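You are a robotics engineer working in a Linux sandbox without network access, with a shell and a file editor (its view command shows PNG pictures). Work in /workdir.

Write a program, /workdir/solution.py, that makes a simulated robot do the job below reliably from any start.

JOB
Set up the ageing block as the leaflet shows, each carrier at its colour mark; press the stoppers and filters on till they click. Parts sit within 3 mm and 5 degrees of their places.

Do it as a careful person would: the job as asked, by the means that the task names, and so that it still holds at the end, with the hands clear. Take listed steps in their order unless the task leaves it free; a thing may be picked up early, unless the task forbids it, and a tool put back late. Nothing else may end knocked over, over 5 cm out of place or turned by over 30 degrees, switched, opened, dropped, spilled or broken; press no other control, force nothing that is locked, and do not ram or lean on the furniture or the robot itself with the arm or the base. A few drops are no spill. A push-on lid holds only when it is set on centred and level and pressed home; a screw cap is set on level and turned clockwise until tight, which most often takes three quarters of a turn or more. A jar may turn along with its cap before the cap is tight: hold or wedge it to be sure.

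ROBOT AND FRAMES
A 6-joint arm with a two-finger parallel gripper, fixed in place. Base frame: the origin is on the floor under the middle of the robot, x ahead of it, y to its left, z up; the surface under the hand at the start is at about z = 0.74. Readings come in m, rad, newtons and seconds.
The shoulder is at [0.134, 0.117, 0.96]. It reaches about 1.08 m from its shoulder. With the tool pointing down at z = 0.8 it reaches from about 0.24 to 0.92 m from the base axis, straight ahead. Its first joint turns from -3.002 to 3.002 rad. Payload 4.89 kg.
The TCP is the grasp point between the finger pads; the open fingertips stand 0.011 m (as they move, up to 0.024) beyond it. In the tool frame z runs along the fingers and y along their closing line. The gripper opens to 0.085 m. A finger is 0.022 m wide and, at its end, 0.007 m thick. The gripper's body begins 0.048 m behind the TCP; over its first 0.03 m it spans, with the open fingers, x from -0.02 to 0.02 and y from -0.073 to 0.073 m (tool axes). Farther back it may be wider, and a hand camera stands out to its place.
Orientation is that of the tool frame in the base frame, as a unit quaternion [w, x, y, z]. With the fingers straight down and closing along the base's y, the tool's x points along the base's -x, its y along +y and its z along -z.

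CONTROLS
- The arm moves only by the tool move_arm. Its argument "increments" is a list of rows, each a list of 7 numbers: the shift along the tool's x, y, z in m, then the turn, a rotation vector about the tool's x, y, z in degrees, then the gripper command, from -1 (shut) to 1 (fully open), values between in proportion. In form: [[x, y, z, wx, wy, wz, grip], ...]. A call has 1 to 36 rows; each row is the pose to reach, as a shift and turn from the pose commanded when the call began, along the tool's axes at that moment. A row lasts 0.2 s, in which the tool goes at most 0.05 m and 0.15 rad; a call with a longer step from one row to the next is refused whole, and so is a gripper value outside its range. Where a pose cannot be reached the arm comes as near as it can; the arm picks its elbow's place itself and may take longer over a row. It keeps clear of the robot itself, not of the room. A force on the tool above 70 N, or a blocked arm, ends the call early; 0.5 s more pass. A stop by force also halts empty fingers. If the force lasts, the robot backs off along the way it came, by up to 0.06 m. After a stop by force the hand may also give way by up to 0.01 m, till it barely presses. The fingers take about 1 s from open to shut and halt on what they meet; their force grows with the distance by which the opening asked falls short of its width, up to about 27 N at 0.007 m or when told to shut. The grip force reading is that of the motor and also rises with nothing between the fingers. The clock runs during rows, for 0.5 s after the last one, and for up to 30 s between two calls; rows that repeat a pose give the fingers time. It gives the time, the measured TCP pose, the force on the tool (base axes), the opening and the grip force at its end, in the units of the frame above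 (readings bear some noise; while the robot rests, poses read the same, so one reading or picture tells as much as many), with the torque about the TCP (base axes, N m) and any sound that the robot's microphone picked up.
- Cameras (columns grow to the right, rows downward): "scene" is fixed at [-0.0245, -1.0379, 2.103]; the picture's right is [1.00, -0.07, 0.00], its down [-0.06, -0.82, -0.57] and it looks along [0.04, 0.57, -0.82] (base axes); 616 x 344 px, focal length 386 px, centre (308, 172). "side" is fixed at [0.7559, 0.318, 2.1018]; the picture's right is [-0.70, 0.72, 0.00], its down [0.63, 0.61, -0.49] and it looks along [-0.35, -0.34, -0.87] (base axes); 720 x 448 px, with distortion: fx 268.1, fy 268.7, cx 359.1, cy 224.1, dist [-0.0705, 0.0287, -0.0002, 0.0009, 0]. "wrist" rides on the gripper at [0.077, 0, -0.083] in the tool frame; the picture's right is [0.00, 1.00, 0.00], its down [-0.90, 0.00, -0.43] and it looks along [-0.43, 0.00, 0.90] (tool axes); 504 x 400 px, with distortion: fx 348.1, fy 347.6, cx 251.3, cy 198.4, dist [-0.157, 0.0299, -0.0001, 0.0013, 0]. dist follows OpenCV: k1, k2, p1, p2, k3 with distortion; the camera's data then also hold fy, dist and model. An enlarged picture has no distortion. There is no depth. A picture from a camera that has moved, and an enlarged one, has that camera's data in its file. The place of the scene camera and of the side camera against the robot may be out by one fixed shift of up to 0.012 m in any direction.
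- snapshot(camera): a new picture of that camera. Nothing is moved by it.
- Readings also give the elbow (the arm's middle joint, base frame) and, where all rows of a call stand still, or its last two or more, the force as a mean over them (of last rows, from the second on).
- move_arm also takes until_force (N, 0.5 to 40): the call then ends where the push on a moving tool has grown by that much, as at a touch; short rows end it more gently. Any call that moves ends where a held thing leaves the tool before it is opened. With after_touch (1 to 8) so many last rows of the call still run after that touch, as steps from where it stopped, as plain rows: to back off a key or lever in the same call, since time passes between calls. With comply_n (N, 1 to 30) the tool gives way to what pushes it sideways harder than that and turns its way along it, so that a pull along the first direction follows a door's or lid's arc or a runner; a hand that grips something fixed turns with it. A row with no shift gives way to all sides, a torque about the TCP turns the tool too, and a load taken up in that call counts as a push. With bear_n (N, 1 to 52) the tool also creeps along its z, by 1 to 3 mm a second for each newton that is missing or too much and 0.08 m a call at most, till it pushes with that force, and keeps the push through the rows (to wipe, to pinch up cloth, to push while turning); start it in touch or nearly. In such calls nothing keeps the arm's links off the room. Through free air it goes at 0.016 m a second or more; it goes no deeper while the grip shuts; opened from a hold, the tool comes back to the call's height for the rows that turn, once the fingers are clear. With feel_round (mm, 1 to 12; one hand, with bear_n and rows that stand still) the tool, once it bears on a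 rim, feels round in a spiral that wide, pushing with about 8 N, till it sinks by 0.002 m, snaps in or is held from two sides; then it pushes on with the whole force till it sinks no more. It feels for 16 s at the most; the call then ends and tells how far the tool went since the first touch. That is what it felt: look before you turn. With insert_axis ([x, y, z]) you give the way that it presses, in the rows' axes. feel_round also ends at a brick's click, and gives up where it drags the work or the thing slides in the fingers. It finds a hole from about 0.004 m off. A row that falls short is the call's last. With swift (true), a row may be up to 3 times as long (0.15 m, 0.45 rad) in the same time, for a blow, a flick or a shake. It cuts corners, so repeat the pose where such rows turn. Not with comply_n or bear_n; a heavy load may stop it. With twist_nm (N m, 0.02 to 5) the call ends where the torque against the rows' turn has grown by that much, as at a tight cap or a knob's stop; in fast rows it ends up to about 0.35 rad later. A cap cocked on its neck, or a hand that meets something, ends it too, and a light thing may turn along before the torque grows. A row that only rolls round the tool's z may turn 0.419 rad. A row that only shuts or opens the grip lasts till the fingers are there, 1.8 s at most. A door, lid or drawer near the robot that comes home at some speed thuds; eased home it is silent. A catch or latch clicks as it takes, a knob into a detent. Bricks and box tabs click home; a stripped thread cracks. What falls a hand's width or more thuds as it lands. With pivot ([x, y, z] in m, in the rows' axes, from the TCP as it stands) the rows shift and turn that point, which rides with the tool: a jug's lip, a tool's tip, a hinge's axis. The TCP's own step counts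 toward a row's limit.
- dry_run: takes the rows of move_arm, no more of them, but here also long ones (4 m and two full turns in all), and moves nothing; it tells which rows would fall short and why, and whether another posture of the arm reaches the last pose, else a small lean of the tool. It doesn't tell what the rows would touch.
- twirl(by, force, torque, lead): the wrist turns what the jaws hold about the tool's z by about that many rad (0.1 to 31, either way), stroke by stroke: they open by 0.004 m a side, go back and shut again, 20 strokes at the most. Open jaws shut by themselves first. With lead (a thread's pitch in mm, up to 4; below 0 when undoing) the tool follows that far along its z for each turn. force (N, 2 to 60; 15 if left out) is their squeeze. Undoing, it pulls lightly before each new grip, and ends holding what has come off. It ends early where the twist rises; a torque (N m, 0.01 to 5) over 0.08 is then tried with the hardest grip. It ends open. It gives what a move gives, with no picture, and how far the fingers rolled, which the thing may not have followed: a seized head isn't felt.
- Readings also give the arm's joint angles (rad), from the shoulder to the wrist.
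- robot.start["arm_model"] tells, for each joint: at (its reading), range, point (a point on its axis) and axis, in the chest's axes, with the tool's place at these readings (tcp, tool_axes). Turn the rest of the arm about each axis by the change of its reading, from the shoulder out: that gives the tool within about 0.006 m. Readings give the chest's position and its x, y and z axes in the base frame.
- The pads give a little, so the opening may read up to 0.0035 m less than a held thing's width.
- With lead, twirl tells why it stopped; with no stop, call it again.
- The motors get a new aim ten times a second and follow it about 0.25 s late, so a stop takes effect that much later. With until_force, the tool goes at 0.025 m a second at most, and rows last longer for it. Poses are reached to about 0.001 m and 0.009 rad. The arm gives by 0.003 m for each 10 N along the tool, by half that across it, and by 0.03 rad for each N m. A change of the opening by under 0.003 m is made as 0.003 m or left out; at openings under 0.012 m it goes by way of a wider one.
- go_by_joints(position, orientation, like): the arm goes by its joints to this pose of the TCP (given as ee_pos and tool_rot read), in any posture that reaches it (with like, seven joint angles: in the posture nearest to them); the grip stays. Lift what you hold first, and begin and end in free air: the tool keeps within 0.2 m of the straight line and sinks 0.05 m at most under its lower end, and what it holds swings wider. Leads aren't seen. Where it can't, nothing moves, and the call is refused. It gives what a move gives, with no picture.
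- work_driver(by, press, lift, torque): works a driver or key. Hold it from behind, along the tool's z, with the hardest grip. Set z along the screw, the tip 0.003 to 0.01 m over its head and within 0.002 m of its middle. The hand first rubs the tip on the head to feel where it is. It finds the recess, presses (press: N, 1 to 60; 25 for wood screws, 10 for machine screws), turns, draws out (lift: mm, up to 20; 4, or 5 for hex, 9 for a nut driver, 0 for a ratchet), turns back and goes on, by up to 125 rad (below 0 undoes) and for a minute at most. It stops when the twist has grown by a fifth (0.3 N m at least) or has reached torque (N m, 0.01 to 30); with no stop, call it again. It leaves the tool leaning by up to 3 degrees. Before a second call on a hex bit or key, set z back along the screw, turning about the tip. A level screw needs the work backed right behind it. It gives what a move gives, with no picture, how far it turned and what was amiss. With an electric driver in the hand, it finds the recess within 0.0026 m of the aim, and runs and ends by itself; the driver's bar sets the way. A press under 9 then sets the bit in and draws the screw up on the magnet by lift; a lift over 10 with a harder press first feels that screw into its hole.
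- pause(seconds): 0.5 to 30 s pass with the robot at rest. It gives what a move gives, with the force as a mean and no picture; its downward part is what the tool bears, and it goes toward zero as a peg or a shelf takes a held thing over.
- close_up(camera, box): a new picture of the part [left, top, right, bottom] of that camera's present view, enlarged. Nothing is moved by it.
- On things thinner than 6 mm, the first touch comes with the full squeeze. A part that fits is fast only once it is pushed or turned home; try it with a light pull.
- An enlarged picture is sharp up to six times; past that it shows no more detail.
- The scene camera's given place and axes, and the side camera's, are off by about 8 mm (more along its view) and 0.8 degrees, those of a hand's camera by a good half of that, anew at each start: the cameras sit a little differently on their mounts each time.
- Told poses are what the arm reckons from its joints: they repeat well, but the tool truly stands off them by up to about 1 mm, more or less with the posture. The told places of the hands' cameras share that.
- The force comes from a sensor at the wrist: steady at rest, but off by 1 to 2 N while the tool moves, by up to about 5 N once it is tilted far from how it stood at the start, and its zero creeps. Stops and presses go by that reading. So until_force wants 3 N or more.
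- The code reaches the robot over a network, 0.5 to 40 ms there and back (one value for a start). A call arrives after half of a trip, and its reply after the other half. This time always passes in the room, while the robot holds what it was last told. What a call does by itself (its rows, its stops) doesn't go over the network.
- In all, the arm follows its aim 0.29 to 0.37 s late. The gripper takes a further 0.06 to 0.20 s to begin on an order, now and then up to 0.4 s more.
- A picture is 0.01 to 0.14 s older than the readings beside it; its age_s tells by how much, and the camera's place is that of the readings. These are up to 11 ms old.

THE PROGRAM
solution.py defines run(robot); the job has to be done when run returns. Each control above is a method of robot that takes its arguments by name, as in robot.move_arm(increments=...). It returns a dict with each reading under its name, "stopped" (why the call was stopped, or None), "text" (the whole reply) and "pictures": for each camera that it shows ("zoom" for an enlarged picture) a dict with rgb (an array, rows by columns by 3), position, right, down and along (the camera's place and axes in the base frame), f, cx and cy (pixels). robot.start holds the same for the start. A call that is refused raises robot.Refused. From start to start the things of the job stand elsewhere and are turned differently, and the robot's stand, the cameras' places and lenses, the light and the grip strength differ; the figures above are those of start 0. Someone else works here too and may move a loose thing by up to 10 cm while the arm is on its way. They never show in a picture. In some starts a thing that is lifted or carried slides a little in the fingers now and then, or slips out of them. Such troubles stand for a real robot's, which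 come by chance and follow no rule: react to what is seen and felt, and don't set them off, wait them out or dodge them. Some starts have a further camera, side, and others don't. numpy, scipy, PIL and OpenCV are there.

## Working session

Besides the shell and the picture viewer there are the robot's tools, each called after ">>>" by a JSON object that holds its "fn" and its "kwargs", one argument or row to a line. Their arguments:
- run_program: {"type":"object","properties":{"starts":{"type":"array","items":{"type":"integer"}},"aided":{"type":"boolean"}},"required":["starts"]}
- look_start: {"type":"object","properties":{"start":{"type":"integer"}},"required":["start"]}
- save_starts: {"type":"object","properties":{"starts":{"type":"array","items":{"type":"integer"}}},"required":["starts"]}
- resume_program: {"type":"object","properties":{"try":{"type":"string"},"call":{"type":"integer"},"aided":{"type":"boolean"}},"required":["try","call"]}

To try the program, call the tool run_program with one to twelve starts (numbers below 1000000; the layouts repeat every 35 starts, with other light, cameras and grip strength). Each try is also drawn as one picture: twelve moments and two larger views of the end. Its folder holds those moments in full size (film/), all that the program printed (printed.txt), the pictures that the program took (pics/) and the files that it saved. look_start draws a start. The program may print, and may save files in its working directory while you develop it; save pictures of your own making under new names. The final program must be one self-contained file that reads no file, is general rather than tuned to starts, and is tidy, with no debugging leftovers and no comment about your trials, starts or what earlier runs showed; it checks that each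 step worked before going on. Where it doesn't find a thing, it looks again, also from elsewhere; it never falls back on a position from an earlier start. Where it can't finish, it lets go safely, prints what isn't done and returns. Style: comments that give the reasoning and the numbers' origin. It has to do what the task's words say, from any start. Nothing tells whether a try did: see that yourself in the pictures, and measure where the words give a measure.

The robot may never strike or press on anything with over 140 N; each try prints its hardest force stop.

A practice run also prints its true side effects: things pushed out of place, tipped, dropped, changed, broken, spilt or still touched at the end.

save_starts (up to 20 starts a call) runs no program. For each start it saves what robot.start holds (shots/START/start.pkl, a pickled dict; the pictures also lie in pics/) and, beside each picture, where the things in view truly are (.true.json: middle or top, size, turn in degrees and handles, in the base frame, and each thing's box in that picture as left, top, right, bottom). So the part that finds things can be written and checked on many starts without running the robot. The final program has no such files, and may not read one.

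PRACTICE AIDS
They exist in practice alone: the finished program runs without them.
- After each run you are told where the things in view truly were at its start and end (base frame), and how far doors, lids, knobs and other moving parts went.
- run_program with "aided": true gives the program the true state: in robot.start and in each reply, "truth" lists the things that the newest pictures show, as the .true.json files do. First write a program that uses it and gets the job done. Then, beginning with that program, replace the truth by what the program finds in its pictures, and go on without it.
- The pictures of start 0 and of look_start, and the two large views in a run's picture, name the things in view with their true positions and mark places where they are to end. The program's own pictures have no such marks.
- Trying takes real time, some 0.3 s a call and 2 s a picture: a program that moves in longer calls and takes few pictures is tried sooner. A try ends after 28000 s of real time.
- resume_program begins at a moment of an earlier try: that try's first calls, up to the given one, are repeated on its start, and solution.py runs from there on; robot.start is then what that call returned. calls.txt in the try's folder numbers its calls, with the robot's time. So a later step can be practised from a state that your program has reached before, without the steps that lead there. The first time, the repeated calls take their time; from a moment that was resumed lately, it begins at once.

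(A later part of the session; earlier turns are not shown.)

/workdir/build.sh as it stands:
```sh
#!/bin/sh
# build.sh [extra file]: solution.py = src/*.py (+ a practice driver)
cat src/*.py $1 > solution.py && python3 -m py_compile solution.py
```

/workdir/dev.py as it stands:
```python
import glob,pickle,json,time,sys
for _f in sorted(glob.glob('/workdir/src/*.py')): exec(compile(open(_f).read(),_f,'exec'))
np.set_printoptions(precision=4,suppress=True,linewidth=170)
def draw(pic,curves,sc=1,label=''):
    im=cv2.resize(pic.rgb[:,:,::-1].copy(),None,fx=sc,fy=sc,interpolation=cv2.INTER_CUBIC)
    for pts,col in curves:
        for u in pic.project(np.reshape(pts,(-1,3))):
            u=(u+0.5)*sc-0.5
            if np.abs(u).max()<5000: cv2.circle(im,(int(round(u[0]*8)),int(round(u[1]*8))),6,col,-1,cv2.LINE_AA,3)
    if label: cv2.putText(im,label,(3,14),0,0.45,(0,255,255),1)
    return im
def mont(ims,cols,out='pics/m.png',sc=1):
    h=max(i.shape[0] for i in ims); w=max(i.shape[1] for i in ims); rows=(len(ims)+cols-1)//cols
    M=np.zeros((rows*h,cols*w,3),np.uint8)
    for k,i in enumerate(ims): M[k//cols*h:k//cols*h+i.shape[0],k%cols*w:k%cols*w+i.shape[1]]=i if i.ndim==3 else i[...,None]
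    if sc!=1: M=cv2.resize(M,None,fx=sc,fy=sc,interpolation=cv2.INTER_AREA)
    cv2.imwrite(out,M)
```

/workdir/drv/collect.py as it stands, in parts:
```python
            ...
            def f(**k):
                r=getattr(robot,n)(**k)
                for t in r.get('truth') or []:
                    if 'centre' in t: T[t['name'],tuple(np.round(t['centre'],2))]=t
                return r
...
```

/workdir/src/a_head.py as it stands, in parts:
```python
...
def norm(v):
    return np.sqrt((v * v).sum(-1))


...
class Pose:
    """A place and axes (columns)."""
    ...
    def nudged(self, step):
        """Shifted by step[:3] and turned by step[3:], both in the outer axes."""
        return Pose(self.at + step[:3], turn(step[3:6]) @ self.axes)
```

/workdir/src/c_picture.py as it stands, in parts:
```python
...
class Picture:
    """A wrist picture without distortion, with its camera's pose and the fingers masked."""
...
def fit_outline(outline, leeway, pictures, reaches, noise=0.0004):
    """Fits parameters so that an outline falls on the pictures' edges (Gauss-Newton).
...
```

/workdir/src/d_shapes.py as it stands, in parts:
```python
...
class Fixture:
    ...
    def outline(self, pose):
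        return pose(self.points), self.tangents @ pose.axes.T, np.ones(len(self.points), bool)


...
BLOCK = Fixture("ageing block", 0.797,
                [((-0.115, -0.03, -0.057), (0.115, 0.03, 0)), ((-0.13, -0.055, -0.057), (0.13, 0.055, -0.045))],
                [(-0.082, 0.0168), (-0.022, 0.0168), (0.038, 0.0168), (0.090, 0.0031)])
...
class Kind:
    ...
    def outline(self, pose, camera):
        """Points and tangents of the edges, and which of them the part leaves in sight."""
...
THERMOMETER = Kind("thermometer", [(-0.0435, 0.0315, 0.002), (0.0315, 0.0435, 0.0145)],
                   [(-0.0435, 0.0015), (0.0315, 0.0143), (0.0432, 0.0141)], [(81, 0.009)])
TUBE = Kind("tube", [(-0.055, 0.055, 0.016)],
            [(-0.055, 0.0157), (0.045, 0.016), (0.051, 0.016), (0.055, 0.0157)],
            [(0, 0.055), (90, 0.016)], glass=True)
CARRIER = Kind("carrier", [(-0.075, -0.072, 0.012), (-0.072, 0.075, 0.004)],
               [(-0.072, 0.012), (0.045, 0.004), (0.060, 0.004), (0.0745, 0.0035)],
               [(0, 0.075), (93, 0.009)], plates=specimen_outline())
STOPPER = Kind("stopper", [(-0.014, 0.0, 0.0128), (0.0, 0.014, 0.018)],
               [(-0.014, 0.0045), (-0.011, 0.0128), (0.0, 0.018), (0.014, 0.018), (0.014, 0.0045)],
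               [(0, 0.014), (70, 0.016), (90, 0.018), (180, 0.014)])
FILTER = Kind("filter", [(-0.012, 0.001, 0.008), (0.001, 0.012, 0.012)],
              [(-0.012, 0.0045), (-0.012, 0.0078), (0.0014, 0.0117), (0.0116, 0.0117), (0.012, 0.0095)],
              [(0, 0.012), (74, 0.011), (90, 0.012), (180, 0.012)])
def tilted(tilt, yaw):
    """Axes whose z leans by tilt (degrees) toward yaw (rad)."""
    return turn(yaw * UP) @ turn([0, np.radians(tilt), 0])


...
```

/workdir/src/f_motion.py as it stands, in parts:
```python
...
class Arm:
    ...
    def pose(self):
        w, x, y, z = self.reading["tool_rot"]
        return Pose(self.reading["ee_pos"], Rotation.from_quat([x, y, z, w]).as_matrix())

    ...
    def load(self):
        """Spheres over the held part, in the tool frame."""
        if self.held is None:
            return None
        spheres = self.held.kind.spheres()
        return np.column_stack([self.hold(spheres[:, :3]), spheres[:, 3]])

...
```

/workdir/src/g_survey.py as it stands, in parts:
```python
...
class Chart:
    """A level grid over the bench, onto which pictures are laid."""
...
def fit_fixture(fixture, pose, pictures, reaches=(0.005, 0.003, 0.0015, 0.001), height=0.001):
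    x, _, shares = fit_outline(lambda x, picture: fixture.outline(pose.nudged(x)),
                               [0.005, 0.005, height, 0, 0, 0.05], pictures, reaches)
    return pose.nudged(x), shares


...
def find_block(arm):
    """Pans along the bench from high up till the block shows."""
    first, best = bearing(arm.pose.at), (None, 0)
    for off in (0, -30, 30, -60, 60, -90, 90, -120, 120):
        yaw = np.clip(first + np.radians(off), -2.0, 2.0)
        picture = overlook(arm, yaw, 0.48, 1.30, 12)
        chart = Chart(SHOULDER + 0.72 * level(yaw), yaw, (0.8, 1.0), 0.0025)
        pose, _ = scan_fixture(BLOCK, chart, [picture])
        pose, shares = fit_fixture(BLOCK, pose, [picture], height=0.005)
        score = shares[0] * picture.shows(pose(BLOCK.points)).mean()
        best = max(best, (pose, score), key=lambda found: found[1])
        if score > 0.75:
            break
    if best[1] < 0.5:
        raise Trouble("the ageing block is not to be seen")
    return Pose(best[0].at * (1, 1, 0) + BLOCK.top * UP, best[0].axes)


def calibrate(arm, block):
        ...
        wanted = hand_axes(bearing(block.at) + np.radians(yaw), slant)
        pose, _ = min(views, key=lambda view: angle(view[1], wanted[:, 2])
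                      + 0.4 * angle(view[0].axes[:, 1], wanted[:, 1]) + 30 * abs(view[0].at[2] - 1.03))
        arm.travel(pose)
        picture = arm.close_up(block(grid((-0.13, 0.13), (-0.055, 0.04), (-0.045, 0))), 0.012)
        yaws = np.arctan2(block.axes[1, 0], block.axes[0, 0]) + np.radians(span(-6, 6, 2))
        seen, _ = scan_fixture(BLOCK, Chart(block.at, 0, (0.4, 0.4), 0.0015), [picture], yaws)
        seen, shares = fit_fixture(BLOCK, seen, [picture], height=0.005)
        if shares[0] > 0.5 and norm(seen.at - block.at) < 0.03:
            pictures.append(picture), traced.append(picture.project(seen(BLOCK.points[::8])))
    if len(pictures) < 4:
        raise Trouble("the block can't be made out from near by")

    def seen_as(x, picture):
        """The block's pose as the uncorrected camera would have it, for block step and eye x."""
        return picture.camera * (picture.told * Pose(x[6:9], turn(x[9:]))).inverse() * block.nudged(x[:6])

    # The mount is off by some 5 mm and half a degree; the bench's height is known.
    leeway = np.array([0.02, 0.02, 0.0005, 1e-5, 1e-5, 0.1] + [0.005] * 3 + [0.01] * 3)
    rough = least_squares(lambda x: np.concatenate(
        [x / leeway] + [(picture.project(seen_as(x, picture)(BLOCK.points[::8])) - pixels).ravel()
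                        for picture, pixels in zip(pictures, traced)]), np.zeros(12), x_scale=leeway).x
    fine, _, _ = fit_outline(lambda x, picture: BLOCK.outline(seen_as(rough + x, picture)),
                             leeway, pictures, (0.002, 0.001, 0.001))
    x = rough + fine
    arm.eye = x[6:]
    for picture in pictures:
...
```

>>> {"fn": "run_program", "kwargs": {
  "starts": [0,2],
  "aided": true
}}

```text
start 0: the program ran to its end; ended at 125 s after 100 calls; force stops 0; side effects: none; picture: runs/008_start0/film.png
truly, at the start (base frame, m): ageing block middle [0.823, -0.208, 0.768], turned -93.0 degrees; ageing tube middle [0.871, 0.21, 0.756], turned 137.0 degrees; specimen carrier middle [0.8, -0.475, 0.823], turned -88.0 degrees; ageing tube middle [0.716, -0.216, 0.795], turned -30.0 degrees; specimen carrier middle [0.803, -0.545, 0.823], turned -88.0 degrees; ageing tube middle [0.654, -0.312, 0.795], turned -180.0 degrees; specimen carrier middle [0.798, -0.405, 0.823], turned -88.0 degrees; dial thermometer middle [0.798, -0.638, 0.753], turned -104.0 degrees; bored stopper middle [0.705, 0.049, 0.762], turned 76.0 degrees; air filter middle [0.745, -0.423, 0.76], turned -110.0 degrees; bored stopper middle [0.644, -0.153, 0.754], turned 85.0 degrees; air filter middle [0.597, -0.547, 0.752], turned 179.0 degrees; bored stopper middle [0.604, 0.107, 0.754], turned 146.0 degrees; air filter middle [0.682, -0.452, 0.76], turned -110.0 degrees; tube board middle [0.746, 0.067, 0.759], turned -87.0 degrees
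truly, at the end (base frame, m): ageing block middle [0.823, -0.208, 0.768], turned -93.0 degrees; ageing tube middle [0.871, 0.21, 0.756], turned 137.0 degrees; specimen carrier middle [0.8, -0.475, 0.823], turned -88.0 degrees; ageing tube middle [0.716, -0.216, 0.795], turned -30.0 degrees; specimen carrier middle [0.803, -0.545, 0.823], turned -88.0 degrees; ageing tube middle [0.654, -0.312, 0.795], turned -180.0 degrees; specimen carrier middle [0.798, -0.405, 0.823], turned -88.0 degrees; dial thermometer middle [0.798, -0.638, 0.753], turned -104.0 degrees; bored stopper middle [0.705, 0.049, 0.762], turned 76.0 degrees; air filter middle [0.745, -0.423, 0.76], turned -110.0 degrees; bored stopper middle [0.644, -0.153, 0.754], turned 85.0 degrees; air filter middle [0.597, -0.547, 0.752], turned 179.0 degrees; bored stopper middle [0.604, 0.107, 0.754], turned 146.0 degrees; air filter middle [0.682, -0.452, 0.76], turned -110.0 degrees; brown kit box lid flap middle [0.74, 0.227, 0.741], turned to -0.0 degrees (shut 90.0, open 0.0); brown kit box lid middle [0.74, 0.33, 0.741], turned to -0.0 degrees (shut 90.0, open 0.0)
truly, parts that move: brown kit box lid turns from 90 (shut) to 0 (open) degrees: -0 at the start, -0 to -0 on the way, -0 at the end; brown kit box right lid wing turns from 90 (shut) to 0 (open) degrees: 0 at the start, 0 to 0 on the way, 0 at the end; brown kit box lid flap turns from 90 (shut) to 0 (open) degrees: -0 at the start, -0 to -0 on the way, -0 at the end
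13 7 [ 0.8232 -0.2081  0.7976] [ 3.8  1.1  3.3  6.5 -0.2  0.9] 54

start 2: the program ran to its end; ended at 131 s after 104 calls; force stops 0; side effects: none; picture: runs/008_start2/film.png
truly, at the start (base frame, m): ageing block middle [0.854, -0.159, 0.768], turned 86.0 degrees; ageing tube middle [0.7, -0.067, 0.795], turned -99.0 degrees; specimen carrier middle [0.803, -0.41, 0.823], turned -90.0 degrees; ageing tube middle [0.7, -0.14, 0.795], turned -88.0 degrees; specimen carrier middle [0.803, -0.48, 0.823], turned -90.0 degrees; ageing tube middle [0.749, -0.228, 0.795], turned -24.0 degrees; specimen carrier middle [0.803, -0.34, 0.823], turned -90.0 degrees; dial thermometer middle [0.995, -0.453, 0.749], turned -86.0 degrees; bored stopper middle [0.632, 0.173, 0.754], turned 123.0 degrees; air filter middle [0.759, -0.477, 0.76], turned -57.0 degrees; bored stopper middle [0.64, 0.056, 0.754], turned -94.0 degrees; air filter middle [0.882, -0.338, 0.752], turned 54.0 degrees; bored stopper middle [0.684, -0.227, 0.754], turned -177.0 degrees; air filter middle [0.737, -0.335, 0.76], turned -146.0 degrees
truly, at the end (base frame, m): ageing block middle [0.854, -0.159, 0.768], turned 86.0 degrees; ageing tube middle [0.7, -0.067, 0.795], turned -99.0 degrees; specimen carrier middle [0.803, -0.41, 0.823], turned -90.0 degrees; ageing tube middle [0.7, -0.14, 0.795], turned -88.0 degrees; specimen carrier middle [0.803, -0.48, 0.823], turned -90.0 degrees; ageing tube middle [0.749, -0.228, 0.795], turned -24.0 degrees; specimen carrier middle [0.803, -0.34, 0.823], turned -90.0 degrees; dial thermometer middle [0.995, -0.453, 0.749], turned -86.0 degrees; bored stopper middle [0.632, 0.173, 0.754], turned 123.0 degrees; air filter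 middle [0.759, -0.477, 0.76], turned -57.0 degrees; bored stopper middle [0.64, 0.056, 0.754], turned -94.0 degrees; air filter middle [0.882, -0.338, 0.752], turned 54.0 degrees; bored stopper middle [0.684, -0.227, 0.754], turned -177.0 degrees; air filter middle [0.737, -0.335, 0.76], turned -146.0 degrees; brown kit box right lid wing middle [0.682, 0.377, 0.741], turned to 0.0 degrees (shut 90.0, open 0.0); tube board middle [0.77, 0.112, 0.759], turned -90.0 degrees
truly, parts that move: brown kit box right lid wing turns from 90 (shut) to 0 (open) degrees: 0 at the start, 0 to 0 on the way, 0 at the end; brown kit box lid turns from 90 (shut) to 0 (open) degrees: 0 at the start, 0 to 0 on the way, 0 at the end; brown kit box lid flap turns from 90 (shut) to 0 (open) degrees: 0 at the start, 0 to 0 on the way, 0 at the end
13 7 [ 0.8551 -0.1602  0.7972] [  5.6  -2.9 -14.3  -1.8  -7.7  -3.2] 58
```

```bash
cd /workdir; cat >> dev.py <<'E'
NAMES={'ageing tube':TUBE,'bored stopper':STOPPER,'air filter':FILTER,'dial thermometer':THERMOMETER,'specimen carrier':CARRIER}
def mkpic(r,eye): return Picture(r['data'],Pose(r['at'],r['axes']),r['opening'],eye)
def data(s):
    D=pickle.load(open(sorted(glob.glob(f'/workdir/runs/*_start{s}/data.pkl'))[-1],'rb'))
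    for k in ('cal','far','near'): D[k]=[mkpic(r,D['eye']) for r in D[k]]
    D['close']=[(t,[mkpic(r,D['eye']) for r in p]) for t,p in D['close']]; D['block']=Pose(*D['block'])
    return D
def have(): return sorted({int(f.split('start')[1].split('/')[0]) for f in glob.glob('/workdir/runs/*/data.pkl')})
E
cat > t.py <<'E'
from dev import *
for s in (0,2):
    D=data(s); print(s,D['eye'])
    for p in D['cal']:
        q,sh=fit_fixture(BLOCK,D['block'],[p],height=0.01); print('  ',(q.at-D['block'].at)*1000,sh, round(norm(p.camera.at-q.at),3))
    for t,P in D['close']:
        if t['tilt']>5: continue
        kind=NAMES[t['name']]; pose=Pose(t['centre'],tilted(0,np.radians(t['yaw'])))
        x,d,sh=fit_outline(lambda x,p:kind.outline(pose.nudged(x),p.camera.at),[.005]*3+[0]*3,P,[.004,.003,.002,.001,.001])
        print(kind.name,x[:3]*1000,sh)
E
python3 t.py
```

```text
0 [ 0.0038  0.0011  0.0033  0.0065 -0.0002  0.0009]
   [-0.082  -0.0525 -0.1493] [0.9923] 0.336
   [ 0.0306  0.1953 -0.0102] [0.9911] 0.336
   [-0.0204 -0.1006 -0.2324] [0.994] 0.337
   [-0.0656  0.4224  0.2706] [0.9723] 0.338
   [-0.1905 -0.0912  0.1438] [0.9835] 0.339
   [-0.0354 -0.0037 -0.1096] [0.9924] 0.338
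   [ 0.1044 -0.0426 -0.1575] [0.9944] 0.338
filter [-0.1073 -1.1342  0.7523] [0.9424 0.927 ]
carrier [ 0.0158 -0.351   2.9349] [0.5812 0.5893]
filter [ 0.18   -0.0283  1.3922] [0.9213 0.9352]
carrier [ 0.3478 -0.3929  2.7757] [0.5772 0.6303]
filter [ 0.2158 -0.5852  0.9593] [0.9194 0.9439]
carrier [-0.752  -0.21    3.0813] [0.5086 0.6034]
tube [ 0.2876 -0.8278  1.0151] [0.5904 0.647 ]
tube [-0.3943 -0.0553  1.8325] [0.6245 0.625 ]
stopper [-0.3082 -0.4229 -0.3041] [0.8506 0.9435]
stopper [-0.3637  0.3748  0.2838] [0.8944 0.9011]
stopper [ 0.2112 -0.2524  0.079 ] [0.8773 0.9266]
2 [ 0.0056 -0.0029 -0.0143 -0.0018 -0.0077 -0.0032]
   [ 0.0721 -0.2384 -0.4225] [0.9976] 0.35
   [-0.3934 -0.0331 -0.0808] [0.9971] 0.345
   [-0.0463  0.0284 -0.1213] [0.9979] 0.35
   [-0.4422  0.4163  0.3829] [0.9938] 0.345
   [-0.0509  0.4722  0.522 ] [0.9964] 0.349
   [-0.1291 -0.3778 -0.0499] [0.9979] 0.352
   [ 0.0951 -0.0213  0.3731] [0.998] 0.351
filter [ 0.9917 -0.6546  0.5258] [0.9671 0.9384]
carrier [ 1.2708 -0.8333  2.6204] [0.5454 0.6867]
carrier [ 1.1957 -0.6188  2.5332] [0.5562 0.6859]
filter [ 0.6293 -0.8335  0.7708] [0.96   0.9543]
carrier [ 0.8974 -0.6562  2.9095] [0.5628 0.6215]
filter [ 0.7427 -0.6355  0.1932] [0.5428 0.9478]
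stopper [ 1.3108 -0.3844  0.2278] [0.9256 0.9503]
tube [ 1.0488 -0.2409  1.2241] [0.72   0.6866]
tube [ 1.1847 -0.4433  1.1937] [0.7854 0.7182]
tube [ 1.2935 -0.8775  0.6967] [0.7024 0.7016]
stopper [ 0.7543 -0.5078  0.566 ] [0.9503 0.9442]
stopper [ 0.7405 -1.2514  0.6974] [0.9492 0.9471]
```

```bash
cd /workdir; python3 - <<'E'
s=open('src/g_survey.py').read()
s=s.replace("""    # The mount is off by some 5 mm and half a degree; the bench's height is known.
    leeway = np.array([0.02, 0.02, 0.0005, 1e-5, 1e-5, 0.1] + [0.005] * 3 + [0.01] * 3)""","""    # The mount is off by some 5 mm (more along its view) and half a degree; the block's height is known.
    leeway = np.array([0.02, 0.02, 0.0005, 1e-5, 1e-5, 0.1, 0.005, 0.005, 0.012, 0.01, 0.01, 0.01])""")
s=s.replace("height=0.005)","height=0.012)").replace("norm(seen.at - block.at) < 0.03","norm(seen.at - block.at) < 0.05")
open('src/g_survey.py','w').write(s)
E
./build.sh drv/collect.py
```

```text
(no output)
```

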